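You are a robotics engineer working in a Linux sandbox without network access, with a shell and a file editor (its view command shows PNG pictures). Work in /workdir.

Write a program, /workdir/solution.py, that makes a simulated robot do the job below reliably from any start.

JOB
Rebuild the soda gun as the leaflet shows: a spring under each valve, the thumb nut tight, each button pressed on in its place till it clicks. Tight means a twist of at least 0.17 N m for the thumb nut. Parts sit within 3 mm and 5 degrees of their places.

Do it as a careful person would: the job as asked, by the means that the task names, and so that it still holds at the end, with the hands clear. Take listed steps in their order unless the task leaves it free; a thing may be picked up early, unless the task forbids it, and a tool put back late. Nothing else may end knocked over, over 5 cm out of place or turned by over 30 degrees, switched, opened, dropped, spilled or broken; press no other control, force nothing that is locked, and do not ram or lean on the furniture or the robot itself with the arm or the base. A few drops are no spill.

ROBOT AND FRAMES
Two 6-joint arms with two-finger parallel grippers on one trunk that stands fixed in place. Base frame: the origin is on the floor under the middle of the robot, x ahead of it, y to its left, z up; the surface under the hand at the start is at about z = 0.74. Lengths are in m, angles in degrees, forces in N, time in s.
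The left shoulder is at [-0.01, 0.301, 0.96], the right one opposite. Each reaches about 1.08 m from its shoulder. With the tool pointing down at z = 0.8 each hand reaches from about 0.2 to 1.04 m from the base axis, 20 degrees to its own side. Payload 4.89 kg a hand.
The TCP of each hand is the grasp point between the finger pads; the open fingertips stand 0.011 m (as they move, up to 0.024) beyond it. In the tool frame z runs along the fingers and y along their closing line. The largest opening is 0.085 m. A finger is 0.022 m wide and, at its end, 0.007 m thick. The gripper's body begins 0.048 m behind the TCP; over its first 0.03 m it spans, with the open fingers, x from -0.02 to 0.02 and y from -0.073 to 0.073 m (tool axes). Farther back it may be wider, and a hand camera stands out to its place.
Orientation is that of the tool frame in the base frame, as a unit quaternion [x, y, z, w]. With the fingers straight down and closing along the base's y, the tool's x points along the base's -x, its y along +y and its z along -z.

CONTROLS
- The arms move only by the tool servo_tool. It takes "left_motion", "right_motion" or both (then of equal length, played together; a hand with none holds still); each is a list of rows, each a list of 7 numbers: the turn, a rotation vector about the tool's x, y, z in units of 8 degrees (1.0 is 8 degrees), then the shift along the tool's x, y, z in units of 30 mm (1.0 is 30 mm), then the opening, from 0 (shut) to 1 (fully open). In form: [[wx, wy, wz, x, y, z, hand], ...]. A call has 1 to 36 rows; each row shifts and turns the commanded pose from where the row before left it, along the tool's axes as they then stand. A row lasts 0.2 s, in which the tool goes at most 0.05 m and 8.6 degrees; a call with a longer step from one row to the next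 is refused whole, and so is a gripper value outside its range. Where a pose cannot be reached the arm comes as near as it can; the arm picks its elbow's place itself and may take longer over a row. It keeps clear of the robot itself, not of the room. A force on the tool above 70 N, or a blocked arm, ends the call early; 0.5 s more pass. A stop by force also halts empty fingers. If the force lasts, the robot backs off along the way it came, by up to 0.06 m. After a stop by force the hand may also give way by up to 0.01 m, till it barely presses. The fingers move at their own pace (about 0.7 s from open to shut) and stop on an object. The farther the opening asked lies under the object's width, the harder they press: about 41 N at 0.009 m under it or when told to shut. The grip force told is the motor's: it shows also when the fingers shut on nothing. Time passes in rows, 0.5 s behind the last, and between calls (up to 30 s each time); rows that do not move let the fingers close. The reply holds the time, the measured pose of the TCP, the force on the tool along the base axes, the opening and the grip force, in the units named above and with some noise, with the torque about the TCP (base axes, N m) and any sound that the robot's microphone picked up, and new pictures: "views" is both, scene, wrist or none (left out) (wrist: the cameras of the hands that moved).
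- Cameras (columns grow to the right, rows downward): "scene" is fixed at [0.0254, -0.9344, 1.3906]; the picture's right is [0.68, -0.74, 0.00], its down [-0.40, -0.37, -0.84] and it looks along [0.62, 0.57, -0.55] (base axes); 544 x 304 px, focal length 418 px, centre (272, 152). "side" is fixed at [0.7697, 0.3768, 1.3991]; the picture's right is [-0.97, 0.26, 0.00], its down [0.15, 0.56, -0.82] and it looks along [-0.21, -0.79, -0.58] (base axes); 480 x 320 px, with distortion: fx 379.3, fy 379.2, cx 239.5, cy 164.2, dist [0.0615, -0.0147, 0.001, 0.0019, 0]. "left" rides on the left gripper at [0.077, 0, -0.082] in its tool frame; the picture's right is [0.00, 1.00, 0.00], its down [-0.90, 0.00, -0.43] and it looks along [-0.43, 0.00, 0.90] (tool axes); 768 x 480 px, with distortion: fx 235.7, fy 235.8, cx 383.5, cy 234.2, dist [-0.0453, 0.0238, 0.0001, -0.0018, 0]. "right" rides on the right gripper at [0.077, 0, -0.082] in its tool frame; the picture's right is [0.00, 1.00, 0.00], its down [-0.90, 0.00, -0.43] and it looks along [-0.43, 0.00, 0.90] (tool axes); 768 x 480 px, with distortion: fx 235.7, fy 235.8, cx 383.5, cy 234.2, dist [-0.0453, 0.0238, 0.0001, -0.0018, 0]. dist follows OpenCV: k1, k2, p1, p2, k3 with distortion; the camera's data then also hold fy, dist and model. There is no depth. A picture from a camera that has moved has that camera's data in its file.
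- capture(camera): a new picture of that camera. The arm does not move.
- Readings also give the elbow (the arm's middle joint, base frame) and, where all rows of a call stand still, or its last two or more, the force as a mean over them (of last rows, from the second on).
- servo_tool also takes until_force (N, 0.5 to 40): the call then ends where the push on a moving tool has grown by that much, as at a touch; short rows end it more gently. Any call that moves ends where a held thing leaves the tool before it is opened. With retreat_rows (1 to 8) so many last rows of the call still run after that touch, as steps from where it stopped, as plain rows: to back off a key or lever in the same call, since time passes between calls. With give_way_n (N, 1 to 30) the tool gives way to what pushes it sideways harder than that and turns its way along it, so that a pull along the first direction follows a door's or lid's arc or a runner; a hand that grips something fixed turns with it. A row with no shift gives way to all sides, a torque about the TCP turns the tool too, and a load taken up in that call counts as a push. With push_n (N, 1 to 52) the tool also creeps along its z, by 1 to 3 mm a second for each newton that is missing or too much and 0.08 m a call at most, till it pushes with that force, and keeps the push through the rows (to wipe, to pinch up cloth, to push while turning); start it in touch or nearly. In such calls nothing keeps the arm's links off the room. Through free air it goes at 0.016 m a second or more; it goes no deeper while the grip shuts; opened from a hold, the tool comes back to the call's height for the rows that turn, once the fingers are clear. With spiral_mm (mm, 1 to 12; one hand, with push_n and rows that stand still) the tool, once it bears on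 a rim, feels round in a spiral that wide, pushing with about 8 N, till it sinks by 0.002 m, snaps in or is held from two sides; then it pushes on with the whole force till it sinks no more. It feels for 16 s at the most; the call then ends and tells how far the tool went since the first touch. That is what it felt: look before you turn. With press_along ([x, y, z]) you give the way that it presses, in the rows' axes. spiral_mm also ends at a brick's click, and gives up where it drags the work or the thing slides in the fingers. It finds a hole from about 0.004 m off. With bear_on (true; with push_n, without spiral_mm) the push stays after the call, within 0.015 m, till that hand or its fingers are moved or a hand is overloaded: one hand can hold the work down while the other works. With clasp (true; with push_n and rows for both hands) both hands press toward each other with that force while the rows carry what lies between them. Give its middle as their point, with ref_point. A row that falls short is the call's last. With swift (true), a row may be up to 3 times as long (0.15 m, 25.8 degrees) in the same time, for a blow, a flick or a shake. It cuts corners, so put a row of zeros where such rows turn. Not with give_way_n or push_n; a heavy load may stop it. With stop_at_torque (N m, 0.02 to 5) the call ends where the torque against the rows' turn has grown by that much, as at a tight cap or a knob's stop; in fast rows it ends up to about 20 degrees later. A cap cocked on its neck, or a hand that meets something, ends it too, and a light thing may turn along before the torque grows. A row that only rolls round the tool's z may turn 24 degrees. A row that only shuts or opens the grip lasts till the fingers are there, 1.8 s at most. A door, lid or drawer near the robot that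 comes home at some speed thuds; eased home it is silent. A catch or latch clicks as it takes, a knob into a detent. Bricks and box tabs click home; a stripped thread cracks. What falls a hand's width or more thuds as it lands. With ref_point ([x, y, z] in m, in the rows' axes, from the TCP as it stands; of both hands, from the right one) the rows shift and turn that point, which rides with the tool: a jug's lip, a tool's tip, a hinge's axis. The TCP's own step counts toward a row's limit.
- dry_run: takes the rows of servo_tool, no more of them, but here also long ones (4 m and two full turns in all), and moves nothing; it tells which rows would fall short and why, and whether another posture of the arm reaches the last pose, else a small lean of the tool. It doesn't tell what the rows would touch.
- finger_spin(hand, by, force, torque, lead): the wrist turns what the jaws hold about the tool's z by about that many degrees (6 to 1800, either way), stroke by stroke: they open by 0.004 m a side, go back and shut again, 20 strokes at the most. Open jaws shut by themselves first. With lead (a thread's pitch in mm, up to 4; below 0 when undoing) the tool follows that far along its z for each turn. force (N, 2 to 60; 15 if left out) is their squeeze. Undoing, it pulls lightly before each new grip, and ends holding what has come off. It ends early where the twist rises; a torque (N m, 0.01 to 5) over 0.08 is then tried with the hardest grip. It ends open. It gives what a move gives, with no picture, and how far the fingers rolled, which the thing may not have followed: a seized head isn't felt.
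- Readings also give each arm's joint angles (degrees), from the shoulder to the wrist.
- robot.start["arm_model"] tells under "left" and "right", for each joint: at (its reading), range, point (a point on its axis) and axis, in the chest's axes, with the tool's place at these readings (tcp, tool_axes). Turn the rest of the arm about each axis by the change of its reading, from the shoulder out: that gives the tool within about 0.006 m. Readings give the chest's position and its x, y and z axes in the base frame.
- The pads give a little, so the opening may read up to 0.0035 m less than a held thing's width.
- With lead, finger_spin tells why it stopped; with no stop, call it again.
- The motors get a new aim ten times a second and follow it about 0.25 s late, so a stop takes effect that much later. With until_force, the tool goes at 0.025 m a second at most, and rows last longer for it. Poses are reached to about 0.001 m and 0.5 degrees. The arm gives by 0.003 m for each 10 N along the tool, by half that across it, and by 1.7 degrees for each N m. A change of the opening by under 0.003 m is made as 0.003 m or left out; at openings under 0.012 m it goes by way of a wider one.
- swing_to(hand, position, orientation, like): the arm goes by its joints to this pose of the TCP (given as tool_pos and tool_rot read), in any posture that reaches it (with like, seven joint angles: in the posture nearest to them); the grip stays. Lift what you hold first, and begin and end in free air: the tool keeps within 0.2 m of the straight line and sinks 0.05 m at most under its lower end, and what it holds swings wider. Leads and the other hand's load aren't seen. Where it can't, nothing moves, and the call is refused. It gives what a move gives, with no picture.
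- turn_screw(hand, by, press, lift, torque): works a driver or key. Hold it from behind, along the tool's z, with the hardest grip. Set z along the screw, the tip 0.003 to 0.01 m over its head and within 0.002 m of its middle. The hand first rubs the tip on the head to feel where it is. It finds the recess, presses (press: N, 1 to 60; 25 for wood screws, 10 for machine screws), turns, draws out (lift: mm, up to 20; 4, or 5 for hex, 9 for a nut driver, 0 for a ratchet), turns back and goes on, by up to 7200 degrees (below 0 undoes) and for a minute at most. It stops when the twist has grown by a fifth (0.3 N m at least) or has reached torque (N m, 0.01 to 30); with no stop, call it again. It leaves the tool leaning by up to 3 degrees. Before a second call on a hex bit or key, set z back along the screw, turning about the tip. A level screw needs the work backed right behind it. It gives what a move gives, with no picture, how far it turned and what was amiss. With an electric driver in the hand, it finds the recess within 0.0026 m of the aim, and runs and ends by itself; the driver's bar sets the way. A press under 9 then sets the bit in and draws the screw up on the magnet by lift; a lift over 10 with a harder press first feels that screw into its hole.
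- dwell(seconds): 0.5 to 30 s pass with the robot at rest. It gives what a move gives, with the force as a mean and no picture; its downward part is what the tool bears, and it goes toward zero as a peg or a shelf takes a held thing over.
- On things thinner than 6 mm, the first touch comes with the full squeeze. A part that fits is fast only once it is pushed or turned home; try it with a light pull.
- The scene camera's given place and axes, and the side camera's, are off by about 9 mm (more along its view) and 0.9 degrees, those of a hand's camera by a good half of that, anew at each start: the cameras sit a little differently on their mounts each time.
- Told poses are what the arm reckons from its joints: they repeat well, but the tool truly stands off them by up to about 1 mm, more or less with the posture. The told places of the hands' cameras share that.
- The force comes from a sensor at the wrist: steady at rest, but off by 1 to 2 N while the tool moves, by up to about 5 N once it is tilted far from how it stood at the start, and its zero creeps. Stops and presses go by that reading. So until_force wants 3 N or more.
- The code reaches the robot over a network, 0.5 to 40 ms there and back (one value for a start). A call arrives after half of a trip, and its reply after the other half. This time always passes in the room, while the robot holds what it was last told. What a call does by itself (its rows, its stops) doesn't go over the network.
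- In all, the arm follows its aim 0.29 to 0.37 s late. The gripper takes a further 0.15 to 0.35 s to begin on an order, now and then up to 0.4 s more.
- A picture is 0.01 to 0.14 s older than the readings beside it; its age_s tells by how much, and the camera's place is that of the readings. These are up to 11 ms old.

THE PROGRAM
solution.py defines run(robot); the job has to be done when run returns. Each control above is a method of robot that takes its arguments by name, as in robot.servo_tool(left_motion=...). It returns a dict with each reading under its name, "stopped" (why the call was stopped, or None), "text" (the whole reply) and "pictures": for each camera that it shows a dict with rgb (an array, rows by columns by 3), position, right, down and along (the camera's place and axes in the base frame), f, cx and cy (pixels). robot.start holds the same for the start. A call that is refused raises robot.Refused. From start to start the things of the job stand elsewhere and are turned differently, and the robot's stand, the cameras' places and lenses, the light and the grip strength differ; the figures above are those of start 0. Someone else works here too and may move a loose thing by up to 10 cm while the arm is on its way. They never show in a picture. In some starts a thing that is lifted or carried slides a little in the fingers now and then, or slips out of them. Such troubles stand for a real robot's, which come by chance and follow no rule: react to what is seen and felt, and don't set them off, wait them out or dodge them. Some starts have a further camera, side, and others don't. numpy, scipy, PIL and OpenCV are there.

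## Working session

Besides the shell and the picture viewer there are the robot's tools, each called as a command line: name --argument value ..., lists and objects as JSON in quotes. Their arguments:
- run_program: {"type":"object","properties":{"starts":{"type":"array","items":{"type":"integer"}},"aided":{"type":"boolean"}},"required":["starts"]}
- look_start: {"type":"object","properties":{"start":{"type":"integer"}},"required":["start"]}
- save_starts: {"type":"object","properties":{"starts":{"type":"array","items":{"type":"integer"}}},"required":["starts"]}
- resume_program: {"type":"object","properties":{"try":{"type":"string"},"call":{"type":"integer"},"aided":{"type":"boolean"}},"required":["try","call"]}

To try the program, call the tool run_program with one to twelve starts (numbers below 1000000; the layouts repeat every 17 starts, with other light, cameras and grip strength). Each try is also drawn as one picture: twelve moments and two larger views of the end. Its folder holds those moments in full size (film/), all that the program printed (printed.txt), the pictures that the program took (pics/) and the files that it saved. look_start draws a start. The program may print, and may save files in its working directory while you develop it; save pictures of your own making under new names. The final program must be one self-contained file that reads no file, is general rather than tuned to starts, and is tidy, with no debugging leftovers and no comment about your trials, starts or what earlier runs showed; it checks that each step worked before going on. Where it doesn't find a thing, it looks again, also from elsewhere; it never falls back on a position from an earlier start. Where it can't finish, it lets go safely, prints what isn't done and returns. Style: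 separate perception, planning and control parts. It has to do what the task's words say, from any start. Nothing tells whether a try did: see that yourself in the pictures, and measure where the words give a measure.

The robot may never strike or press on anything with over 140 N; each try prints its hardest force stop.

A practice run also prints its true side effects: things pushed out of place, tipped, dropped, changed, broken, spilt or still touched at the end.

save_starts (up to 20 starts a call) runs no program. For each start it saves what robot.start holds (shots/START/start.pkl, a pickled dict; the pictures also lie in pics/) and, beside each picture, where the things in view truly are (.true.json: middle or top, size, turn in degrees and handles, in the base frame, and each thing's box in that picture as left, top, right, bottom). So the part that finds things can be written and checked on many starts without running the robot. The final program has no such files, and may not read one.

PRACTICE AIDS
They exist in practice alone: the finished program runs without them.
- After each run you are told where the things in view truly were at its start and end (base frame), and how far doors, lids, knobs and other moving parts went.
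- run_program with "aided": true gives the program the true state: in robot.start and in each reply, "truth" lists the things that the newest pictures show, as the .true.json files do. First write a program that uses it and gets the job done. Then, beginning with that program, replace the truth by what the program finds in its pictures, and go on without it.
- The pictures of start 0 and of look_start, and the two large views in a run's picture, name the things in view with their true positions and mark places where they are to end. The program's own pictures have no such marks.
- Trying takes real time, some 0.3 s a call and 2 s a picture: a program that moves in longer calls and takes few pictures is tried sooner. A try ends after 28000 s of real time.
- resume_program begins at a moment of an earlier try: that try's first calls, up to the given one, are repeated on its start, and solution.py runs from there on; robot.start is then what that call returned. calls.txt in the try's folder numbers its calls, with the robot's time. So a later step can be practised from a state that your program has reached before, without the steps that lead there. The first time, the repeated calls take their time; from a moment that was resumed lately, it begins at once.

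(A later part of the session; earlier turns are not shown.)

```bash
cd /workdir && cat src/20_plan.py
```

```text
# ======================================================================
# Planning
# ======================================================================
def patch_points(origin, first, second, step):
    """Points on the parallelogram that two vectors span."""
    a, b = (np.linspace(0, 1, int(np.linalg.norm(side) / step) + 2) for side in (first, second))
    return (origin + a[:, None, None] * first + b[None, :, None] * second).reshape(-1, 3)


def box_points(low, high, step=0.004):
    """Points on the top and the sides of a box."""
    low = np.array(low, float)
    x, y, z = np.diag(np.array(high) - low)
    faces = [(low + z, x, y), (low, x, z), (low + y, x, z), (low, y, z), (low + x, y, z)]
    return np.vstack([patch_points(*face, step) for face in faces])


def within(point, box):
    """Whether a point lies over or under a box."""
    return bool(np.all(point[:2] > box[0][:2]) and np.all(point[:2] < box[1][:2]))


@dataclass
class Scene:
    """What is known of the bench."""
    gun: Frame
    leaflets: list = field(default_factory=list)
    rack: Frame = None
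    rest: Frame = None      # the block on which the plate lay, in the plate's frame
    plate: Frame = None     # while it is loose
    clutter: np.ndarray = field(default_factory=lambda: np.zeros((0, 3)))
    parts: list = field(default_factory=list)       # the loose ones
    fitted: list = field(default_factory=list)      # those that stand on the gun
    covered: bool = False   # whether the plate is on

    def forget(self, part):
        """Strike out whatever is known at a part's place."""
        self.parts = [other for other in self.parts if np.linalg.norm(other.centre - part.centre) > 0.0115]

    def note(self, part):
        self.forget(part)
        self.parts.append(part)

    def flat_things(self, margin):
        """(frame, box) of the loose plate and of its rest."""
        things = []
        if self.plate:
            things.append((self.plate, plate_box(min(self.plate.p[2] - TABLE_Z, 0.02), margin)))
        if self.rest:
            things.append((self.rest, plate_box(self.rest.p[2] - TABLE_Z, margin - 0.005)))
        return things

    def tall_solids(self, margin=0.003):
        return (gun_solids(self.gun, margin) + [self.gun.world(box_corners(*GUN_FITTINGS))]
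                + [leaflet_solid(*leaflet, margin) for leaflet in self.leaflets])

    def solids(self, margin=0.003):
        """The corners of the convex things that block the sight."""
        return self.tall_solids(margin) + [frame.world(box_corners(*box)) for frame, box in self.flat_things(margin)]

    def on_gun(self, point):
        return within(self.gun.local(point), GUN_BOXES[0])

    def level(self, point, radius=1.0):
        """The height of what a standing part of some radius, or a lying one, rests on at a place."""
        if self.on_gun(point):
            on_stud = 0.01 < radius < 1 and np.linalg.norm((self.gun.local(point) - STUD)[:2]) < 0.003
            return self.gun.p[2] + (STUD_HEIGHT - NUT_ENTRY if on_stud else self.covered * PLATE_SEAT)
        if self.rack and within(self.rack.local(point), RACK_BOX):
            gaps = np.linalg.norm((DIMPLES - self.rack.local(point))[:, :2], axis=1)
            return self.rack.p[2] + (radius < DIMPLE_RADIUS and gaps.min() < 0.005) * DIMPLES[0, 2]
        if within(self.gun.local(point), GUN_FOOT):
            return self.gun.p[2] + GUN_FOOT[1][2]
        return TABLE_Z

    def misleading(self, point):
        """Whether corners, screws or clutter at a place could pass for a part."""
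        spots = [self.gun.world(box_corners(*(np.array(GUN_FOOT) + [[0.006], [-0.006]]))), self.clutter]
        spots += [self.rack.world(box_corners(*RACK_BOX))] if self.rack else []
        return np.linalg.norm((np.vstack(spots) - point)[:, :2], axis=1).min() < 0.014

    def in_clutter(self, point):
        tall = self.clutter[self.clutter[:, 2] > TABLE_Z + 0.04]
        return bool(np.any(np.linalg.norm((tall - point)[:, :2], axis=1) < 0.004))

    @property
    def near(self):
        """The x short of which the table, or the arm's reach, ends."""
        return max(NEAREST_X, self.gun.p[0] - 0.48)

    @property
    def far(self):
        """The x beyond which the hand might meet the wall behind the leaflets."""
        return self.gun.p[0] + 0.29

    def obstacles(self, without=None):
        """Points on all things but one."""
        clouds = [self.gun.world(box_points(*box)) for box in GUN_BOXES + [GUN_FOOT]]
        if self.covered:
            clouds.append(self.gun.world(box_points(*plate_box(PLATE_THICKNESS)) + UP * PLATE_SEAT))
        clouds += [frame.world(box_points(*box)) for frame, box in self.flat_things(0.0)
                   if without is None or without is not self.plate]
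        if self.rack:
            clouds.append(self.rack.world(box_points(*RACK_BOX)))
        for leaflet in self.leaflets:
            corners = leaflet_solid(*leaflet, 0.001)
            clouds.append(patch_points(corners[2], corners[3] - corners[2], corners[4] - corners[2], 0.007))
            for foot, top, back in corners[2:].reshape(3, 2, 3).swapaxes(0, 1):
                clouds += [np.linspace(foot + share * (back - foot), top, 30) for share in np.linspace(0, 1, 20)]
        clouds.append(patch_points([self.far + 0.02, -0.9, TABLE_Z], np.array([0, 1.3, 0]), 0.35 * UP, 0.02))
        clutter = self.clutter
        for part in self.parts + self.fitted:
            if part.doubt < 0.8:
                clutter = clutter[(np.linalg.norm((clutter - part.centre)[:, :2], axis=1) > part.radius + 0.009)
                                  | (clutter[:, 2] > TABLE_Z + 0.04)]
                clouds += [part.circle(radius, height, 12) for radius, low, high in SHAPES[part.kind]
                           for height in (low, (low + high) / 2, high) if part is not without]
        return np.vstack(clouds + [clutter])


def arm_posture(pose):
    """The middle lines of wrist and forearm, or None if the pose is out of the arm's reach."""
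    wrist = pose.p - WRIST_LENGTH * pose.R[:, 2]
    span = wrist - SHOULDER
    distance = np.linalg.norm(span[:2])
    if distance < 0.26:
        return None
    turn = bearing(span) - np.degrees(np.arcsin(WRIST_SIDE / distance))
    side = heading(turn + 90)
    link = unit(np.cross(pose.R[:, 2], side))
    roll = np.degrees(np.arctan2(np.cross(pose.R[:, 0], link) @ pose.R[:, 2], -pose.R[:, 0] @ link))
    knuckle = wrist - WRIST_LINK * link
    end = knuckle - WRIST_SIDE * side
    stretch = np.linalg.norm(end - SHOULDER)
    if not 0.17 < stretch < UPPER_ARM + FOREARM - 0.006 or abs(roll) > 168 or abs(turn - pose.spin - roll) > 120:
        return None
    along = (UPPER_ARM ** 2 - FOREARM ** 2 + stretch ** 2) / (2 * stretch)
    line = (end - SHOULDER) / stretch
    elbow = SHOULDER + along * line + np.sqrt(UPPER_ARM ** 2 - along ** 2) * np.cross(line, side)
    return np.array([[wrist - 0.025 * pose.R[:, 2], wrist], [wrist, knuckle - 0.025 * link],
                     [knuckle, end - 0.03 * side], [end, elbow]])


def hand_boxes(opening):
    """Boxes that enclose the hand and its camera, in the tool's frame."""
    inner, tip = opening / 2, fingertip(opening)
    knuckle, elbow = inner + 0.032, 0.066 + 0.165 * inner
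    boxes = [((-0.011, inner, tip - 0.007), (0.011, inner + 0.0075, tip)),
             ((-0.011, inner, tip - 0.044), (0.011, inner + 0.0135, tip - 0.007)),
             ((-0.014, inner - 0.002, tip - 0.060), (0.014, knuckle, tip - 0.042)),
             ((-0.020, 0.0, -0.100), (0.020, elbow, -0.064))]
    link = np.linspace([knuckle, tip - 0.054], [elbow, -0.076], 6)
    boxes += [((-0.019, 0.0, back), (0.019, outer, front)) for (_, front), (outer, back) in zip(link, link[1:])]
    boxes += [((a[0], -b[1], a[2]), (b[0], -a[1], b[2])) for a, b in boxes]
    boxes += [((-0.038, -0.038, -0.21), (0.038, 0.038, -0.095)),
              ((-0.057, -0.019, -0.13), (-0.028, 0.019, -0.081)),
              ((0.030, -0.017, -0.126), (0.104, 0.017, -0.082))]
    return np.array(boxes)


def load_box(held):
    """A box about a small part or the plate, given in the tool's frame."""
    if isinstance(held, Part):
        points = np.vstack([held.circle(held.radius, height) for height in (0.0, held.length)])
    else:
        points = held.world(box_corners(*plate_box(PLATE_THICKNESS)))
    return points.min(axis=0), points.max(axis=0)


def box_distance(points, boxes):
    """The least distance from some points to some boxes; negative inside."""
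    if not len(points):
        return np.inf
    gaps = np.maximum(boxes[:, 0] - points[:, None], points[:, None] - boxes[:, 1])
    return float(np.min(np.linalg.norm(gaps.clip(0), axis=-1) + gaps.max(axis=-1).clip(max=0)))


def segment_distance(points, start, end):
    if not len(points):
        return np.inf
    share = ((points - start) @ (end - start) / np.sum((end - start) ** 2)).clip(0, 1)
    return float(np.linalg.norm(points - start - share[:, None] * (end - start), axis=1).min())


def clearance(pose, boxes, obstacles):
    """How far hand and wrist stay from the obstacles, up to 0.02; minus infinity out of reach."""
    links = arm_posture(pose)
    if links is None:
        return -np.inf
    points = pose.local(obstacles)
    low, high = boxes[:, 0].min(axis=0) - 0.02, boxes[:, 1].max(axis=0) + 0.02
    gap = box_distance(points[np.all((points > low) & (points < high), axis=1)], boxes)
    high_ones = obstacles[obstacles[:, 2] > links[..., 2].min() - 0.085]
    return min(0.02, gap, *(segment_distance(high_ones, *link) - radius for link, radius in zip(links, LINK_RADII)))


def within_reach(pose):
    """The pose, drawn toward the shoulder as far as is needed to reach it."""
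    inward = unit((SHOULDER - pose.p) * [1, 1, 0])
    poses = (pose.moved(inward * shift) for shift in np.arange(0, 0.3, 0.004))
    return next((pose for pose in poses if arm_posture(pose) is not None), pose)


def between(start, end, step, turn_step):
    """Evenly spaced poses after `start` up to `end`."""
    count = max(np.linalg.norm(end.p - start.p) / step,
                np.hypot(end.pitch - start.pitch, end.spin - start.spin) / turn_step)
    count = int(np.ceil(count - 1e-6))
    return [start.toward(end, (k + 1) / count) for k in range(count)]


def plan_route(start, goal, boxes, obstacles, hub):
    """Waypoints from one free pose to another, as low and direct as the obstacles allow."""
    def lifted(pose, z, like=None):
        like = like or pose
        return within_reach(Pose([*pose.p[:2], max(z, pose.p[2])], like.spin, like.pitch))

    def routes():
        if np.linalg.norm(goal.p - start.p) < 0.1:
            yield [goal]
        for z in (TABLE_Z + 0.095, TABLE_Z + 0.125, TABLE_Z + 0.155, TABLE_Z + 0.19):
            up, over = lifted(start, z), lifted(goal, z)
            yield [up, over, goal]
            yield [up, lifted(start, z, goal), over, goal]
            yield [up, lifted(goal, z, start), over, goal]
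        for z in (TABLE_Z + 0.12, TABLE_Z + 0.16, TABLE_Z + 0.2):
            out, back = (lifted(pose.moved(-pose.R[:, 2] * 0.05), z) for pose in (start, goal))
            middle = Pose([*hub[:2], z])
            yield [out, lifted(middle, z, start), lifted(middle, z, goal), back, goal]

    wanted = min(0.012, *(clearance(pose, boxes, obstacles) - 0.001 for pose in (start, goal)))
    best = (-np.inf, None)
    for route in routes():
        least = np.inf
        for pose in (pose for a, b in zip([start] + route, route) for pose in between(a, b, 0.015, 8)):
            least = min(least, clearance(pose, boxes, obstacles))
            if least <= best[0]:
                break
        if least >= wanted and least > -np.inf:
            return route
        best = max(best, (least, route), key=lambda entry: entry[0])
    return best[1] if best[0] > min(0.002, wanted - 0.002) else None


def camera_pose(place, spin, pitch):
    """The pose of the tool that puts the camera at a place."""
    return Pose(place - Pose(np.zeros(3), spin, pitch).world(CAMERA_PLACE), spin, pitch)


def plan_look(target, size, opening, obstacles, spin, slant=0):
    """A free pose from which the camera sees a thing of some size from near by, or None.

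    As far as may be it looks toward the bearing `spin`, and `slant` off the vertical.
    """
    def cost(option):
        distance, lean, turn, pitch = option
        aside = 0.00012 * abs(turn) + (0.002 * abs(wrap(turn)) if slant else 0.0)
        return distance + 0.0022 * abs(lean - slant) + 0.0005 * abs(pitch) + aside

    boxes = hand_boxes(opening)
    others = obstacles[np.linalg.norm(obstacles - target, axis=1) > size]
    options = product((0.135, 0.16, 0.19, 0.23, 0.28), (0, 8, 18, 28, 40, 50), range(-360, 361, 30), (0, 20, -20, -40))
    for distance, lean, turn, pitch in sorted(options, key=cost):
        spread = np.degrees(np.arctan(size / distance))
        if not FREE_SIGHT[0] + spread < lean + pitch < FREE_SIGHT[1] - spread:
            continue
        camera = target + distance * (UP * np.cos(np.radians(lean)) - heading(spin + turn) * np.sin(np.radians(lean)))
        pose = camera_pose(camera, spin + turn, pitch)
        if (pose.p[2] > TABLE_Z + 0.06 and arm_posture(pose) is not None
                and segment_distance(others, target, camera) > 0.011 and clearance(pose, boxes, obstacles) > 0.012):
            return pose
    return None


@dataclass
class Grasp:
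    """A way to hold a part."""
    pose: Pose
    width: float
    turn: float = 0.0       # the change of pitch with which to set it down again
    slack: float = 0.012    # how much wider the fingers open for it
    rough: bool = False     # whether it may turn between them as they close

    opening = property(lambda self: self.width + self.slack)
    hover = property(lambda self: self.pose.moved(UP * 0.012 - self.pose.R[:, 2] * 0.028))


GRIP_HEIGHT = {"spring": 0.007, "spool": 0.017, "nut": 0.005, "button": 0.007}
PAD_GAP = 0.0015    # between a fingertip and the surface under it


def pad_pose(point, inset, width, spin, pitch):
    """The pose in which the fingertips' edges pass a point at `inset` from their lower corners."""
    tool = Pose(np.zeros(3), spin, pitch)
    upward = tool.R[:, 0] * np.sign(tool.R[2, 0] + 1e-9)
    return Pose(point + upward * (PAD_HALF_WIDTH - inset) - tool.R[:, 2] * fingertip(width), spin, pitch)


def pad_lean(pitch):
    """Which point of a leaning fingertip's edge to grip with: its inset, and its least height over the surface."""
    inset = PAD_HALF_WIDTH * (1 - 0.6 * min(1.0, abs(pitch) / 45))
    return inset, inset * np.sin(np.radians(abs(pitch))) + PAD_GAP


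def plain_grasp(part, spin, pitch, turn=0.0):
    """A grasp across a standing part, or on a lying one from above."""
    inset, rise = pad_lean(pitch)
    if part.lying:
        lengthwise = abs(heading(spin) @ part.axis) < 0.5
        point = (part.centre if lengthwise else part.along(np.mean(part.body[1:]))) + UP * (rise - part.radius)
        width = part.length if lengthwise else 2 * part.radius
    else:
        height = GRIP_HEIGHT[part.kind] if part.upright else 0.0
        point = part.centre + UP * (max(height, rise + 0.001) - part.length / 2)
        width = 2 * SHAPES[part.kind][-1][0]
    return Grasp(pad_pose(point, inset, width, spin, pitch), width, turn)


def outstretched_grasp(part, spin, pitch):
    """A strongly leaning grasp on a standing part; a spool's stem is taken with the pads' far corners."""
    grasp = plain_grasp(part, spin, pitch)
    if part.kind == "spool":
        grasp.pose = pad_pose(part.along(0.0205), 0.014, grasp.width, spin, pitch)
    return grasp


def rough_grasp(part, spin, pitch, aside):
    """A grasp from any side, with the pads off the part's middle by `aside`; it only serves to move the part."""
    middle, forward, closing = part.along(np.mean(part.body[1:])), heading(spin), heading(spin + 90)
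    outline = np.vstack([part.circle(radius, height, 12) for radius, low, high in SHAPES[part.kind]
                         for height in np.linspace(low, high, 4)]) - middle
    across = outline[np.abs(outline @ forward - aside) < PAD_HALF_WIDTH + 0.003] @ closing
    inset, rise = pad_lean(pitch)
    point = middle + forward * aside + closing * (across.min() + across.max()) / 2 + UP * (outline[:, 2].min() + rise)
    return Grasp(pad_pose(point, inset, 0.012, spin, pitch), np.ptp(across), rough=True)


def raising_grasp(part, spin, pitch):
    """A slanting grasp on the top end of a lying part; a quarter turn of the hand then stands it up."""
    slant = np.radians(abs(pitch))
    inset = (part.radius - PAD_GAP) / np.sin(slant)
    height = 0.0205 if part.kind == "spool" else (2 * PAD_HALF_WIDTH - inset) * np.cos(slant) - 0.001
    width = 2 * SHAPES[part.kind][-1][0]
    return Grasp(pad_pose(part.along(height), inset, width, spin, pitch), width, -90.0 * np.sign(pitch))


def grasp_choices(part):
    """Lists of grasps, the most useful kind first: ready to fit, ready to turn, only to move."""
    spins = np.arange(-170, 200, 10.0)
    leaning = (10, -10, 20, -20, 30, -30, 40, -40)
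    if part.upright:
        yield [plain_grasp(part, spin, 0) for spin in spins]
        yield [plain_grasp(part, spin, pitch) for spin in spins for pitch in leaning]
        yield [outstretched_grasp(part, spin + nudge, sign * pitch)
               for spin in spins for nudge in (0, 5) for pitch in (36, 38, 40, 42, 45, 48) for sign in (1, -1)]
    elif part.lying:
        yaw = bearing(part.axis)
        ends = [part, replace(part, axis=-part.axis)] if part.kind == "spring" else [part]
        yield [raising_grasp(end, bearing(end.axis * pitch) + lap, pitch)
               for end in ends for pitch in (50, -40) for lap in (0, 360)]
        for across in (0, 90):
            yield [plain_grasp(part, yaw + across + turn, pitch)
                   for turn in range(-360, 361, 180) for pitch in (0, *leaning)]
    else:
        yield [plain_grasp(part, spin, pitch, -90.0 * np.sign(pitch)) for spin in spins for pitch in (50, -40)]
        yield [plain_grasp(part, spin, pitch) for spin in spins for pitch in (0, *leaning)]
    ways = [(pitch, 0.0) for pitch in (0, *leaning, 50, -50)] + list(product((0, 15, -15), (0.006, -0.006)))
    yield [rough_grasp(part, spin, pitch, aside) for spin in spins for pitch, aside in ways]


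def grasp_clearance(grasp, obstacles):
    boxes = hand_boxes(grasp.opening)
    least = np.inf
    for share in (0.0, 1.0, 0.5):
        least = min(least, clearance(grasp.pose.toward(grasp.hover, share), boxes, obstacles))
        if least < 0:
            break
    return least


def best_grasp(grasps, obstacles, spin):
    """(clearance, grasp): a clear one that leans little and is near a spin."""
    def cost(grasp):
        return 1e-4 * abs(grasp.pose.pitch) + 8e-6 * abs(grasp.pose.spin - spin)

    best = (-np.inf, -np.inf, None)
    for grasp in sorted(grasps, key=cost):
        if best[0] >= 0.009 - cost(grasp):
            break
        gap = grasp_clearance(grasp, obstacles)
        worth = min(gap, 0.009, 3 * gap - 0.007) - cost(grasp)
        best = max(best, (worth, gap, grasp), key=lambda entry: entry[0])
    return best[1:]


def plan_grasp(part, obstacles, spin):
    """The most useful grasp that is clear of other things, if need be with the fingers barely open; or None."""
    tight = []
    for grasps in grasp_choices(part):
        for slack in (0.012, 0.007):
            gap, grasp = best_grasp([replace(grasp, slack=slack) for grasp in grasps], obstacles, spin)
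            if gap > 0.0033:
                return grasp
            tight.append((gap, grasp))
    gap, grasp = max(tight, key=lambda entry: entry[0])
    return grasp if gap > 0.0005 else None


def plan_set_down(held, grasp, scene):
    """Where to set a held part (given in the tool's frame) down in the open: (grasp there, part there), or None."""
    obstacles = scene.obstacles()
    grid = level_grid([scene.gun.p[0] - 0.14, scene.gun.p[1] - 0.12, TABLE_Z + 0.01], 0.3, 0.02).reshape(-1, 3)
    distance = np.linalg.norm((grid - SHOULDER)[:, :2], axis=1)
    grid = grid[(distance > 0.42) & (distance < 0.72) & (grid[:, 0] > 0.42) & (grid[:, 0] < scene.gun.p[0])]
    room = cKDTree(obstacles).query(grid)[0].clip(0, 0.09) - 0.04 * np.linalg.norm(grid - scene.gun.p, axis=1)
    pitch = grasp.pose.pitch + grasp.turn
    for spot in grid[np.argsort(-room)[:12]]:
        options = []
        for spin in np.arange(-170, 200, 15.0):
            tool = Pose(np.zeros(3), spin, pitch)
            part = replace(held, centre=spot, axis=tool.R @ held.axis)
            tool = tool.moved(part.resting(TABLE_Z, part.axis).centre - tool.world(held.centre))
            lowest = tool.world(box_corners(*hand_boxes(grasp.width)[0]))[:, 2].min()
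            options.append(Grasp(tool.moved(UP * max(0.0, TABLE_Z + 0.0005 - lowest)), grasp.width))
        gap, best = best_grasp(options, obstacles, grasp.pose.spin)
        if gap > 0.008:
            part = replace(held, centre=spot, axis=best.pose.R @ held.axis)
            return best, part.resting(TABLE_Z, part.axis)
    return None


def plan_plate_grasp(plate, obstacles, gun):
    """A clear grasp across the plate, as near its middle as may be, or None."""
    depth = min(0.0075, plate.p[2] - TABLE_Z - 0.001)
    middle = np.mean(PLATE_ENDS)
    best = (-np.inf, None)
    for shift in np.arange(-0.045, 0.046, 0.005):
        point = plate.world([middle + shift, 0.0, -depth])
        for turn in range(-360, 361, 180):
            grasp = Grasp(pad_pose(point, PAD_HALF_WIDTH, PLATE_WIDTH, plate.yaw + turn, 0), PLATE_WIDTH)
            gap = min(grasp_clearance(grasp, obstacles), 0.005)
            worth = gap - 0.07 * abs(shift) - 5e-6 * abs(grasp.pose.spin - gun.yaw) - 0.001 * (turn % 360 != 0)
            if gap > 0.0005:
                best = max(best, (worth, grasp), key=lambda entry: entry[0])
    return best[1]


def reachable_spin(point, yaw, step, near):
    """Of the spins yaw + k * step at which the upright tool reaches a point, the one nearest another."""
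    spins = [spin for spin in yaw + np.arange(-360, 361, step) if arm_posture(Pose(point, spin)) is not None]
    return min(spins, key=lambda spin: abs(spin - near), default=yaw)


def survey_poses(gun, style):
    """Poses from which to see the bench about the gun; each style looks from elsewhere."""
    if style == 0:
        spin, columns, rows = 0, (0.06, -0.12, -0.30), (0.22, 0.0, -0.25)
    else:
        spin, columns = (-90 if style == 1 else 90), (0.075, -0.11, -0.33)
        rows = np.array([0.26, 0.09, -0.08, -0.25, -0.42]) + heading(spin)[1] * 0.05
    poses = [within_reach(Pose([gun.p[0] + x, gun.p[1] + y, TABLE_Z + 0.175], spin))
             for k, x in enumerate(columns) for y in rows[::(-1) ** k]]
    return [pose for pose in poses if arm_posture(pose) is not None]
```

```bash
cd /workdir && cat src/30_arm.py; sed -n 1,230p src/40_job.py
```

```text
# ======================================================================
# Control
# ======================================================================
class Unfinished(Exception):
    """The job cannot go on."""


class Setback(Exception):
    """A move went wrong; the step can be tried again."""


class Arm:
    """The right arm: keeps track of the commanded pose and turns poses into servo rows."""

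    def __init__(self, robot):
        self.robot, self.reading = robot, robot.start
        self.calibration = Calibration()
        self.opening = MAX_OPENING
        self.holding = False
        self.clicks = 0
        self.adopt_measured_pose()

    position = property(lambda self: np.array(self.reading["right_tool_pos"]))
    width = property(lambda self: self.reading["right_width"])
    stopped = property(lambda self: self.reading["stopped"])

    def adopt_measured_pose(self):
        """Take the measured pose for the commanded one, after the robot has moved the latter by itself."""
        self.commanded = Frame(Rotation.from_quat(self.reading["right_tool_rot"]).as_matrix(), self.position)
        joints, (_, closing, along) = self.reading["right_joint angles"], self.commanded.R.T
        spin = joints[0] - joints[-1] + wrap(bearing(closing) - 90 - joints[0] + joints[-1])
        self.pose = Pose(self.position, spin, np.degrees(np.arctan2(-along @ heading(spin), -along[2])))
        self.exact = False

    def swing(self, pose):
        """Go to a pose by the joints; this makes the commanded pose exactly known."""
        try:
            self.reading = self.robot.swing_to(hand="right", position=pose.p.tolist(),
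                                               orientation=Rotation.from_matrix(pose.R).as_quat().tolist(),
                                               like=self.reading["right_joint angles"])
        except self.robot.Refused:
            return self.adopt_measured_pose()
        self.pose = self.commanded = pose
        self.exact = True
        if self.stopped:
            self.adopt_measured_pose()
        self.check_hold()

    def play(self, poses, **options):
        """Go through poses, one to a row; False if the move was stopped."""
        if self.commanded is not self.pose:
            poses = [self.pose] + poses
        for first in range(0, len(poses), 36):
            path = [self.commanded] + poses[first:first + 36]
            rows = [[*(Rotation.from_matrix(a.R.T @ b.R).as_rotvec(degrees=True) / 8).tolist(),
                     *(a.local(b.p) / 0.03).tolist(), self.opening / MAX_OPENING] for a, b in zip(path, path[1:])]
            self.reading = self.robot.servo_tool(right_motion=rows, **options)
            self.pose = self.commanded = path[-1]
            self.clicks += any(sound in str(self.reading.get("heard")) for sound in ("snap", "click"))
            if self.stopped:
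                self.adopt_measured_pose()
                break
        self.check_hold()
        return not self.stopped

    def check_hold(self):
        if self.holding and self.width < self.opening + 0.0035:
            self.holding = False
            raise Setback("the held thing has left the fingers")

    def follow(self, waypoints):
        """Go through free air along straight lines, and come to rest."""
        poses = []
        for start, end in zip([self.pose] + waypoints, waypoints):
            leg = between(start, end, 0.04 if np.linalg.norm((end.p - start.p)[:2]) > 0.06 else 0.025, 8)
            poses += leg + leg[-1:]
        goal = waypoints[-1]
        if not self.play(poses + [goal]):
            raise Setback("the arm was stopped on its way")
        miss = np.linalg.norm(self.position - goal.p)
        if miss > 0.012:
            self.adopt_measured_pose()
            raise Setback("the arm fell short")
        if miss > 0.0015 or not self.exact:
            self.swing(goal)

    def shift(self, vector):
        """A short straight move away from the work."""
        self.play(between(self.pose, self.pose.moved(vector), 0.012, 8))

    def back_off(self):
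        with suppress(Setback):
            self.shift(UP * 0.02)

    def rise_to(self, z):
        if self.pose.p[2] < z:
            self.shift(UP * (z - self.pose.p[2]))

    def probe(self, goal, slow=0.008, force=4.0, step=0.002):
        """Go toward a pose, slowly over the last stretch, till something is touched; returns what is left."""
        distance = np.linalg.norm(goal.p - self.pose.p)
        near = self.pose.toward(goal, max(0.0, 1 - slow / distance))
        self.play(between(self.pose, near, 0.005, 8) + between(near, goal, step, 8), until_force=force)
        return float(np.linalg.norm(goal.p - self.position))

    def feel_for_hole(self, millimetres):
        self.play([self.pose] * 2, push_n=4, spiral_mm=millimetres)
        self.adopt_measured_pose()

    def grip(self, opening):
        self.opening, self.holding = opening, False
        self.play([self.pose])
        return self.width

    def screw(self, by, torque):
        """Turn a held nut stroke by stroke; True if the twist stopped it. The fingers end open."""
        self.holding = False
        self.reading = self.robot.finger_spin(hand="right", by=by, force=15, torque=torque, lead=np.sign(by) * 1.0)
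        self.opening = self.width
        self.adopt_measured_pose()
        return bool(self.stopped)

    def look(self):
        picture = self.robot.capture(camera="right")["pictures"]["right"]
        return View(picture, self.width, self.calibration)


MOST_SURVEYS = 12


class Handler:
    """Finds the things on the bench and brings them into the hand."""

    def __init__(self, robot):
        self.robot, self.arm = robot, Arm(robot)
        self.scene = None
        self.surveys = 0
        self.troubles = []      # places at which a look or a grasp came to nothing
        self.first_seen = []    # the parts as they were laid out
        self.held = None        # the thing taken last, in the tool's frame, till it is let go
        self.grasp = None

    # ---- moving ----
    def travel(self, goal):
        """Go to a free pose, round the things on the bench."""
        boxes = hand_boxes(max(self.arm.width, self.arm.opening))
        if self.held:
            boxes = np.concatenate([boxes, [load_box(self.held)]])
        hub = self.scene.gun.p - [0.17, 0.0, 0.0]
        route = plan_route(self.arm.pose, goal, boxes, self.scene.obstacles(), hub)
        if route is None:
            raise Setback("no free way")
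        self.arm.follow(route)

    def look_at(self, point, spin, size=0.02, slant=0):
        pose = plan_look(point, size, max(self.arm.width, self.arm.opening), self.scene.obstacles(), spin, slant)
        if pose is None:
            raise Setback("no place to look from")
        self.travel(pose)
        return self.arm.look()

    def look_round(self, point, spin, size=0.02):
        """Slanting pictures of a place from four sides."""
        return [self.look_at(point, turn, size, slant=40) for turn in sorted(wrap(spin + np.arange(0, 360, 90)))]

    # ---- finding ----
    def explore(self):
        """Find the gun, calibrate the camera on it and map the bench."""
        self.robot.swing_to(hand="left", position=[0.40, 0.42, 1.15], orientation=[0, 1, 0, 0],
                            like=self.robot.start["left_joint angles"])
        gun, overviews = None, []
        for place in ([0.72, -0.28], [0.80, 0.05], [0.80, -0.55], [0.60, -0.1], [0.60, -0.45]):
            if gun and len(overviews) >= 3:
                break
            pose = Pose([*place, TABLE_Z + 0.34], 0, -12)
            if not overviews:
                self.arm.swing(pose)
            self.arm.follow([pose])
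            overviews.append(self.look_and_centre())
            gun = gun or find_gun(overviews[-1], pose.p + [0.03, 0.0, 0.0], 0.25)
        if gun is None:
            raise Unfinished("the gun was not found")
        gun = self.calibrate_camera(gun)
        overviews = [View(view.picture, view.opening, self.arm.calibration) for view in overviews]
        self.scene = Scene(gun, find_leaflets(overviews, gun))
        self.survey(with_plate=True)
        self.first_seen = list(self.scene.parts)

    def look_and_centre(self):
        """A picture, after which the camera's told place is tied to the arm's."""
        view = self.arm.look()
        self.arm.calibration.offset = self.arm.calibration.offset + view.tool.p - self.arm.position
        return View(view.picture, view.opening, self.arm.calibration)

    def calibrate_camera(self, gun):
        """Look at the bores from all round to learn how the camera sits; returns the gun's exact frame."""
        calibration, views, offsets = self.arm.calibration, [], []
        self.arm.follow([within_reach(Pose([*gun.p[:2], TABLE_Z + 0.30]))])
        stations = [(0, 0.07, 0.0, 0.12), (90, 0.0, 0.0, 0.09), (90, 0.06, 0.05, 0.05),
                    (0, 0.0, 0.0, 0.07), (-90, 0.06, -0.05, 0.05), (-90, 0.0, 0.0, 0.09)]
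        for lift in (0.0, 0.02):
            for spin, ahead, side, height in stations:
                place = gun.p + heading(spin) * ahead + heading(spin + 90) * side + UP * (height + lift)
                self.arm.follow([within_reach(Pose(place, spin))])
                views.append(self.look_and_centre())
                offsets.append(calibration.offset)
            calibration.offset = np.mean(offsets, axis=0)
            views = [View(view.picture, view.opening, calibration) for view in views]
            mount, exact_gun, error = calibrate(views, gun)
            if error < 0.6:
                calibration.mount = mount
                calibration.white = white_balance(views[:1], exact_gun)
                return exact_gun
        raise Unfinished("the camera could not be calibrated on the gun")

    def survey(self, with_plate=False):
        """Look over the whole bench, each time from other places, and note where the loose things are."""
        scene, views = self.scene, []
        self.arm.opening = MAX_OPENING
        self.arm.follow([within_reach(Pose([*self.arm.pose.p[:2], TABLE_Z + 0.175], self.arm.pose.spin))])
        for pose in survey_poses(scene.gun, self.surveys % 3):
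            self.travel(pose)
            views.append(self.arm.look())
        self.surveys += 1
        if with_plate:
            scene.plate = find_plate(views, scene.tall_solids())
            scene.rest = scene.rest or scene.plate
        scene.rack = scene.rack or find_rack(views, scene.gun, scene.solids())
        grid = level_grid([scene.gun.p[0] - 0.06, scene.gun.p[1] - 0.07, TABLE_Z + 0.007], 0.46, 0.002)
        scene.clutter = find_clutter(views, scene, grid)
        self.update_parts(views, grid)

    def update_parts(self, views, grid):
        """Replace what is known of the small parts where some pictures show the bench."""
        found, seen = spot_parts(views, self.scene, grid)
        shown = grid[ndi.binary_erosion(seen, iterations=6)]
        self.scene.parts = [part for part in self.scene.parts
                            if not np.any(np.linalg.norm((shown - part.centre)[:, :2], axis=1) < 0.002)]
        for part in found:
            self.scene.note(part)

    def trouble_at(self, part):
        return sum(np.linalg.norm(place - part.centre) < 0.012 for place in self.troubles)

    def inspect(self, part):
        """A close look at a part and its neighbours; returns it as it now is, or None.

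        One picture from above will do for a part that plainly stands where it stood at first.
        """
        scene = self.scene
        self.arm.opening = 2 * part.radius + 0.012
        views = [self.look_at(part.centre, scene.gun.yaw + 90 * self.trouble_at(part))]
        fresh = identify(views, part.centre, scene)
        if fresh and fresh.score > 0.4 and not (
                fresh.upright and fresh.doubt < 0 and not self.trouble_at(part)
                and any(np.linalg.norm(fresh.centre - other.centre) < 0.004 for other in self.first_seen)):
            views += self.look_round(fresh.centre, bearing(fresh.axis))
            fresh = identify(views, fresh.centre, scene)
        found = fresh and fresh.doubt < 1 and fresh.name == part.name
        self.update_parts(views[:1], level_grid([*part.centre[:2], TABLE_Z + 0.007], 0.055 if found else 0.13, 0.002))
        scene.forget(part)
        if fresh and fresh.doubt < 1:
            scene.note(fresh)
        return fresh if found else None

    def find(self, name):
        """A part of some name that has just been seen from close by.

        Of equally sure ones, those that take a leaning hand come first, while the gun is still bare.
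        """
        def rank(part):
            doubt = max(part.doubt, 0.3) + 0.6 * self.scene.misleading(part.centre)
            return -1.0 if self.scene.on_gun(part.centre) else doubt + 0.5 * self.trouble_at(part)

        def order(part):
            easy = arm_posture(Pose(part.centre + UP * 0.02)) is not None
            return rank(part), easy, np.linalg.norm(part.centre - SHOULDER)

        for surveys, patience in enumerate((0.85, 1.1, 1.7, 2.5)):
            if surveys and self.surveys < MOST_SURVEYS:
                self.survey()
            while known := [part for part in self.scene.parts
                            if part.name == name and rank(part) < patience and self.trouble_at(part) < 5]:
                part = min(known, key=order)
                try:
                    if fresh := self.inspect(part):
                        return fresh
                except Setback:
                    self.arm.back_off()
                self.troubles.append(part.centre)
        raise Unfinished(f"no {name} was found that can be taken")

    # ---- grasping ----
    def take(self, held, grasp, squeeze=0.0):
        """Close on a thing and lift it; False if it isn't there or something is in the way."""
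        arm = self.arm
        arm.opening = grasp.opening
        self.travel(grasp.hover)
        least = 0.004 if grasp.rough else grasp.width - 0.003
        if arm.probe(grasp.pose, slow=0.0) < 0.0025 and least < arm.grip(squeeze) < grasp.width + 0.0018:
            self.held, self.grasp, arm.holding = held, grasp, True
            return True
        arm.grip(grasp.opening)
        arm.play(between(arm.pose, grasp.hover, 0.012, 8))
        return False

    def lift(self):
        clear = self.grasp.pose.moved(UP * 0.007)
        self.arm.play(between(self.arm.pose, clear, 0.007, 8) + between(clear, self.grasp.hover, 0.012, 8))

    def let_go(self, slack):
        self.held = None
        self.arm.grip(self.grasp.width + slack)

    def pick(self, part):
        """Lift a part that has just been seen; None if there is no room for the hand, False if it is missed."""
        grasp = plan_grasp(part, self.scene.obstacles(without=part), self.scene.gun.yaw)
        if grasp is None:
            return None
        self.scene.forget(part)
        try:
            self.take(replace(part, centre=grasp.pose.local(part.centre), axis=part.axis @ grasp.pose.R), grasp)
        finally:
            if not self.held:
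                self.scene.note(part)
        if self.held:
            self.lift()
        return bool(self.held)

    def fetch(self, name):
        """Bring a part into the upright hand.

        A part that lies, or that the upright hand cannot get at, is first stood up in the open.
        """
        for _ in range(12):
            part = self.find(name)
            picked = self.pick(part)
            if picked and part.upright and self.grasp.pose.pitch == 0 and not self.grasp.rough:
                return
            if picked:
                self.put_away()
            elif picked is False or not self.make_room(part):
                self.troubles.append(part.centre)
        raise Unfinished(f"the {name} could not be picked up")

    def make_room(self, part):
        """Set aside a neighbour that is in the way of a part; False if there is none."""
        scene = self.scene
        others = [other for other in scene.parts if other is not part and other.doubt < 0.5
                  and np.linalg.norm(other.centre - part.centre) < 0.17]
        if not plan_grasp(part, replace(scene, parts=[]).obstacles(), scene.gun.yaw):
            return False
        for other in sorted(others, key=lambda other: np.linalg.norm(other.centre - part.centre)):
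            if plan_grasp(other, scene.obstacles(without=other), scene.gun.yaw):
                other = self.inspect(other)
```

```bash
cd /workdir && sed -n 230,500p src/40_job.py
```

```text
                other = self.inspect(other)
                if other and self.pick(other):
                    self.put_away()
                    return True
                break
        return False

    def fetch_plate(self):
        """Bring the plate into the hand; False if that has to be tried again."""
        scene = self.scene
        if scene.plate is None:
            self.survey(with_plate=True)
            return False
        self.arm.opening = PLATE_WIDTH + 0.012
        view = self.look_at(scene.plate.world([np.mean(PLATE_ENDS), 0.0, 0.0]), wrap(scene.plate.yaw), 0.052)
        plate = scene.plate = find_plate([view], [], (scene.plate.p[2] - PLATE_THICKNESS, TABLE_Z))
        grasp = plate and plan_plate_grasp(plate, scene.obstacles(without=plate), scene.gun)
        if not grasp or not self.take(Frame(grasp.pose.R.T @ plate.R, grasp.pose.local(plate.p)), grasp, 0.04):
            return False
        scene.plate = None
        self.lift()
        return True

    def put_away(self):
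        """Set the held part on an open piece of the table, or the plate back where it lay."""
        held, there = self.held, self.grasp
        if isinstance(held, Part):
            there, part = plan_set_down(held, there, self.scene) or (None, None)
        if there is None:
            raise Unfinished("there is no room to set a part down")
        self.travel(there.pose.moved(UP * 0.03))
        self.arm.probe(there.pose.moved(-UP * 0.002))
        self.let_go(there.slack)
        self.arm.shift(there.hover.p - there.pose.p)
        if isinstance(held, Part):
            self.scene.note(part)
        else:
            self.scene.plate = Frame(there.pose.R @ held.R, there.pose.world(held.p))


class Assembler:
    """The steps of the leaflet."""

    def __init__(self, robot):
        self.hands = Handler(robot)
        self.arm = self.hands.arm
        self.todo = list(STEPS)

    scene = property(lambda self: self.hands.scene)
    gun = property(lambda self: self.hands.scene.gun)

    def work(self):
        self.hands.explore()
        failures = Counter()
        while self.todo:
            step = name, bore = self.todo[0]
            try:
                self.recover()
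                if step in self.todo and self.fit(name, bore):
                    self.todo.remove(step)
                    if name in ("spring", "spool") and name not in dict(self.todo):
                        self.check_bores(name)
            except Setback:
                self.arm.back_off()
            failures[step] += step in self.todo
            if failures[step] > 8:
                raise Unfinished(f"the {name} would not go in place")

    # ---- checking and recovering ----
    def look_at_gun(self):
        self.arm.opening = PLATE_WIDTH
        return self.hands.look_at(self.gun.world([0.01, 0.0, 0.0]), self.gun.yaw, 0.045)

    def check_bores(self, name):
        """See which bores hold a spring, or a spool, with a second look at surprises, and put the steps right."""
        view = self.look_at_gun()
        empty = []
        for k, bore in enumerate(BORES):
            holds = bore_holds(view, self.gun, bore, name)
            if holds == ((name, k) in self.todo):
                holds = bore_holds(self.hands.look_at(self.gun.world(bore), self.gun.yaw), self.gun, bore, name)
            if not holds:
                empty.append((name, k))
        self.todo = empty + [step for step in self.todo if step[0] != name]
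        if name == "spool":
            self.scene.fitted = [self.seated(name, bore) for k, bore in enumerate(BORES) if (name, k) not in empty]
        return view

    def seated(self, name, place):
        """A part as it stands when it is fitted at a place of the gun."""
        part = Part(name, self.gun.world(place), score=1.0)
        return part.resting(self.gun.p[2] + (STEM_TOP - part.length if name == "spool" else PLATE_SEAT), UP)

    def recover(self):
        """Deal with what a failed try has left: a thing still in the hand, or one that fell."""
        hands, held = self.hands, self.hands.held
        if held is None:
            return
        if self.arm.holding:
            self.arm.rise_to(self.gun.p[2] + 0.075)
            return hands.put_away()
        hands.held = None
        self.arm.back_off()
        if np.linalg.norm((self.arm.pose.p - self.gun.p)[:2]) < 0.2:
            self.search_gun(held.name if isinstance(held, Part) else "plate")

    def search_gun(self, name):
        """See whether a thing that fell has come to rest on the gun, in a place of its kind or loose."""
        scene, top = self.scene, self.gun.p[2]
        in_turn = name == self.todo[0][0]
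        view = self.check_bores(name) if in_turn and name in ("spring", "spool") else self.look_at_gun()
        if name == "plate":
            scene.plate = find_plate([view], [], (top + STEM_TOP, top))
            return
        views = [view] + self.hands.look_round(self.gun.world([0.01, 0.0, 0.0]), self.gun.yaw + 45, 0.03)
        loose = spot_on_gun(views, scene, name)
        if loose and in_turn and name in BUTTONS and loose.upright and np.linalg.norm(
                (self.gun.local(loose.centre) - BORES[self.todo[0][1]])[:2]) < 0.003:
            if self.press_button(name, self.todo[0][1]):
                self.todo.pop(0)
                return
        if loose:
            scene.note(loose)

    # ---- fitting ----
    def fit(self, name, bore):
        """One step; False if it has to be tried again."""
        if name == "plate":
            return self.hands.fetch_plate() and self.fit_plate()
        self.hands.fetch(name)
        if name == "nut":
            return self.fit_nut()
        return self.fit_button(name, bore) if name in BUTTONS else self.fit_valve_part(name, bore)

    def rise(self):
        self.arm.rise_to(self.gun.p[2] + 0.075)

    def contact_pose(self, place):
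        """The pose in which the held thing's foot, or the plate's underside, is at a place of the gun."""
        held, point = self.hands.held, self.gun.world(place)
        if isinstance(held, Part):
            foot, spin, step = held.along(0.0), self.gun.yaw, 180
        else:
            foot, step = held.world(-UP * PLATE_THICKNESS), 360
            spin = self.gun.yaw - bearing(Pose(np.zeros(3)).R @ held.R[:, 0])
        spin = reachable_spin(point + UP * 0.06, spin, step, self.arm.pose.spin)
        return Pose(point - Pose(np.zeros(3), spin).world(foot), spin)

    def hover(self, place):
        self.hands.travel(self.contact_pose([*place[:2], GUN_FITTINGS[1][2] + 0.012]))

    def enter(self, place, depth, least, spiral=4):
        """Lower the held thing by up to `depth` past its first contact at a place; True if it went the `least` way.

        If it stays on the rim, the hand feels round for the way in.
        """
        self.hover(place)
        contact = self.contact_pose(place)
        self.arm.probe(contact.moved(-UP * depth), slow=depth + 0.005)
        if contact.p[2] - self.arm.position[2] < least:
            self.arm.feel_for_hole(spiral)
        return contact.p[2] - self.arm.position[2] >= least

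    def touch(self, place):
        """Set the shut fingertips on what stands at a place of the gun; returns its height over the top face."""
        self.arm.opening = 0.0
        point = self.gun.world(place)
        spin = reachable_spin(point + UP * 0.06, self.gun.yaw, 90, self.arm.pose.spin)
        self.hands.travel(Pose(point + UP * (fingertip(0.0) + 0.045), spin))
        self.arm.grip(0.0)
        self.arm.probe(Pose(point + UP * (fingertip(0.0) + 0.014), spin), slow=0.016)
        return self.arm.position[2] - fingertip(0.0) - self.gun.p[2]

    def press(self, force):
        self.arm.probe(self.arm.pose.moved(-UP * 0.012), slow=0.012, force=force, step=0.001)

    def fit_valve_part(self, name, bore):
        depth, least = (0.0065, 0.004) if name == "spring" else (0.0155, 0.006)
        if not self.enter(BORES[bore], depth, least, spiral=5):
            return False
        self.hands.let_go(0.008)
        self.rise()
        if name == "spool":
            self.scene.fitted.append(self.seated(name, BORES[bore]))
        return True

    def fit_plate(self):
        hands, place = self.hands, UP * STEM_TOP
        self.hover(place)
        view = self.arm.look()
        if seen := refit_plate(view, Frame(view.tool.R @ hands.held.R, view.tool.world(hands.held.p)), 0.003):
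            hands.held = Frame(view.tool.R.T @ seen.R, view.tool.local(seen.p))
        if not self.enter(place, 0.018, 0.006):
            return False
        hands.let_go(0.012)
        self.rise()
        self.scene.covered = True
        return True

    def fit_nut(self):
        if not self.enter(STUD + UP * STUD_HEIGHT, 2 * NUT_ENTRY, 0.003, spiral=5):
            return False
        self.hands.held = None
        tight = any(self.arm.screw(1800, torque) for torque in (0.28, 0.28, 0.28, 0.23, 0.2))
        self.rise()
        nut = self.seated("nut", STUD)
        height = self.touch(STUD)
        self.rise()
        if not tight or abs(height - PLATE_SEAT - nut.length) > 0.002:
            raise Unfinished("the thumb nut is not tight on the plate")
        self.scene.fitted.append(nut)
        return True

    def fit_button(self, name, bore):
        clicks = self.arm.clicks
        if not self.enter(BORES[bore] + UP * STEM_TOP, 0.012, 0.005) and self.arm.clicks == clicks:
            return False
        self.press(16)
        self.hands.let_go(0.006)
        self.rise()
        if self.arm.clicks > clicks:
            self.scene.fitted.append(self.seated(name, BORES[bore]))
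        elif not self.press_button(name, bore):
            self.search_gun(name)
            return False
        return True

    def press_button(self, name, bore):
        """Press a button that sits on its stem with the fingertips; True if it clicks or is found to be home."""
        clicks, button = self.arm.clicks, self.seated(name, BORES[bore])
        self.touch(BORES[bore])
        self.press(22)
        self.rise()
        home = self.arm.clicks > clicks or abs(self.touch(BORES[bore]) - PLATE_SEAT - button.length) < 0.0015
        self.rise()
        if home:
            self.scene.fitted.append(button)
        return home

    def leave(self):
        """Set down what is still held and take the hand away from the work."""
        with suppress(Unfinished, Setback, self.hands.robot.Refused):
            if self.arm.holding:
                self.recover()
        with suppress(Setback, self.hands.robot.Refused):
            self.hands.held = None
            self.arm.grip(min(self.arm.width + 0.008, MAX_OPENING))
            self.arm.rise_to(TABLE_Z + 0.17)
            if self.scene:
                self.hands.travel(Pose([self.gun.p[0] - 0.2, self.gun.p[1], TABLE_Z + 0.26]))


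def run(robot):
    assembler = Assembler(robot)
    try:
        assembler.work()
    except (Unfinished, Setback, robot.Refused) as reason:
        left = ", ".join(f"{name} button" if name in BUTTONS else name if bore is None else f"{name} {bore + 1}"
                         for name, bore in assembler.todo)
        print(f"Stopped: {reason}. Not done: {left}.")
    assembler.leave()
```

```bash
cd /workdir && cat dev/ed.py && cat dev/w8.py && cat dev/x2.py && cat dev/sum.sh && grep -n "PLATE_REST\|flat_things\|\.rest\b" src/*
```

```text
def sub(f,a,b):
    f='/workdir/'+f; s=open(f).read(); assert s.count(a)==1,(f,a,s.count(a)); open(f,'w').write(s.replace(a,b))
exec(open('/workdir/dev/lib.py').read())
DBG=[]
def show(tag,p):
    print(tag,p and p.world([0.0145,0,-0.0025]).round(4),p and np.degrees(p.R[2,:2]).round(1),' | '.join('%.2f %.2f s%.2f %s'%(1e3*a,1e3*b,1e3*c,d.round()) for a,b,c,d,_,_ in DBG[-3:]),flush=True); DBG.clear()
if sys.argv[1]=='0':
  for run in ('015_start3','016_start0','016_start1','016_start4','016_start5','020_start23','021_start2'):
    for v in views(run,'f'):
        if v.tag.startswith('fetch_plate') or v.tag.startswith('fit_plate'):
            held=v.opening<0.06
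            show(run+v.name[-8:-4],find_plate([v],[],(v.tool.p[2]-0.0165,) if held else (0.754,0.74)))
  vs=views('021_start2','survey'); vs=[v for v in vs if int(v.name[-8:-4])>300 and int(v.name[-8:-4])<480]
  groups=[];
  for v in vs:
    n=int(v.name[-8:-4])
    if groups and n-int(groups[-1][-1].name[-8:-4])<=3 and len(groups[-1])<(15,9,15)[(len(groups)+1)%3-1+1 if 0 else [1,0,2][(len(groups)+2)%3]]: groups[-1].append(v)
    else: groups.append([v])
  for g in groups: show('survey %d %s'%(len(g),g[0].name[-8:-4]),find_plate(g,sceneof(g[0]).tall_solids()))
else:
  for r in RUNS:
    vs,gun=calviews(r,'surv'); sc=sceneof(pickle.load(open(f'runs/{r}/scene2.pkl','rb')))
    p=find_plate(vs[:9],sc.tall_solids()); show(r[-4:]+' old %s'%sc.plate.world([0.0145,0,-0.0025]).round(4),p)

def _run(robot):
    LIMIT[:]=[2200,12]
    A=Assembler(robot); H=A.hands; arm=A.arm; rng=np.random.default_rng(2)
    keep=[('spring',0),('spring',1),('spool',0),('spool',1),('plate',None),('red',0),('white',1)]
    A.todo=list(keep)
    inject={('spring',0):['here'],('spring',1):['gun'],('spool',0):['here'],('spool',1):['gun'],('plate',None):['here'],('red',0):['here'],('white',1):['gun']}
    state={'rough':0}
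    cb=Assembler.check_bores
    def check(self,name):
        before=list(self.todo); self.todo=self.todo+[(name,k) for k in range(2,6)]
        v=cb(self,name); dlog('BORES empty',[s for s in self.todo if s[0]==name]); self.todo=[s for s in self.todo if s in keep]; return v
    Assembler.check_bores=check
    hv=Assembler.hover
    def hover(self,place):
        q=inject.get(self.todo[0])
        if q:
            how=q.pop()
            if how=='gun':
                p=self.contact_pose([-0.012,0.003,0.024]); H.travel(p)
            else: arm.shift(UP*0.02+(heading(arm.pose.spin)*0.025 if self.todo[0][0]=='plate' else 0))
            o=arm.opening; w=arm.width; arm.holding=False; arm.opening=w+0.015; arm.play([arm.pose.moved(UP*0.004*k) for k in range(1,5)])
            arm.opening=o; arm.holding=True; state['rough']=how=='here'; dlog('INJECTED',how,self.todo[0]); arm.play([arm.pose]*4)
        hv(self,place)
    Assembler.hover=hover
    gc=grasp_choices
    def choices(part):
        if state['rough'] and not part.upright:
            state['rough']=0; y=bearing(part.axis); off=rng.choice([30,45,60]); pitch,aside=[(0,0.006),(30,0),(0,0),(-15,-0.006)][rng.integers(4)]
            dlog('ROUGH',off,pitch,aside); yield [rough_grasp(part,wrap(y+off+k),pitch,aside) for k in (0,180)]
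        yield from gc(part)
    globals()['grasp_choices']=choices
    fe=Handler.find
    def find(self,name):
        if state.get('only')!=name and name in('spring','spool'):
            state['only']=name
        return fe(self,name)
    ex=Handler.explore
    # hide all but two springs and two spools from the search, so that the dropped one has to be found
    def explore(self):
        if self.scene: return
        ex(self); hid=[]
        for n in ('spring','spool'):
            ps=sorted([p for p in self.scene.parts if p.name==n and p.doubt<0.8 and p.upright],key=lambda p:np.linalg.norm(p.centre-self.scene.gun.p+[0.15,0,0]))
            hid+=[p.centre for p in ps[2:]]+[p.centre for p in self.scene.parts if p.name==n and not p.upright]
        self.troubles+=hid*5
    Handler.explore=explore
    while A.todo:
        try: A.work()
        except Unfinished as e: print('UNFINISHED',A.todo.pop(0),e); H.surveys=min(H.surveys,6)
    A.leave()
#!/bin/bash
# compact digest of a run log
f=/workdir/runs/$1/log.txt
grep -v '^  #[0-9]* \(servo\|swing\|look\|finge\)' $f | grep -v '^> \(enter  -> True\|fit .* -> True\|pick .* -> True\|plan_grasp .* p0 w.*turn0\|find_\|refit\|check_b\)' | sed 's/(\., /(/; s/  */ /g' | cut -c1-${2:-170}
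grep 'stopped' $f | grep -v 'touch\|until' | cut -c1-250 | head -10
src/00_head.py:46:PLATE_REST = 0.014      # the height of the block on which it lies at first
src/12_scene.py:122:def find_plate(views, solids, levels=(TABLE_Z + PLATE_REST, TABLE_Z)):
src/20_plan.py:46:    def flat_things(self, margin):
src/20_plan.py:51:        if self.rest:
src/20_plan.py:52:            things.append((self.rest, plate_box(self.rest.p[2] - TABLE_Z, margin - 0.005)))
src/20_plan.py:61:        return self.tall_solids(margin) + [frame.world(box_corners(*box)) for frame, box in self.flat_things(margin)]
src/20_plan.py:103:        clouds += [frame.world(box_points(*box)) for frame, box in self.flat_things(0.0)
src/40_job.py:102:            scene.rest = scene.rest or scene.plate
```

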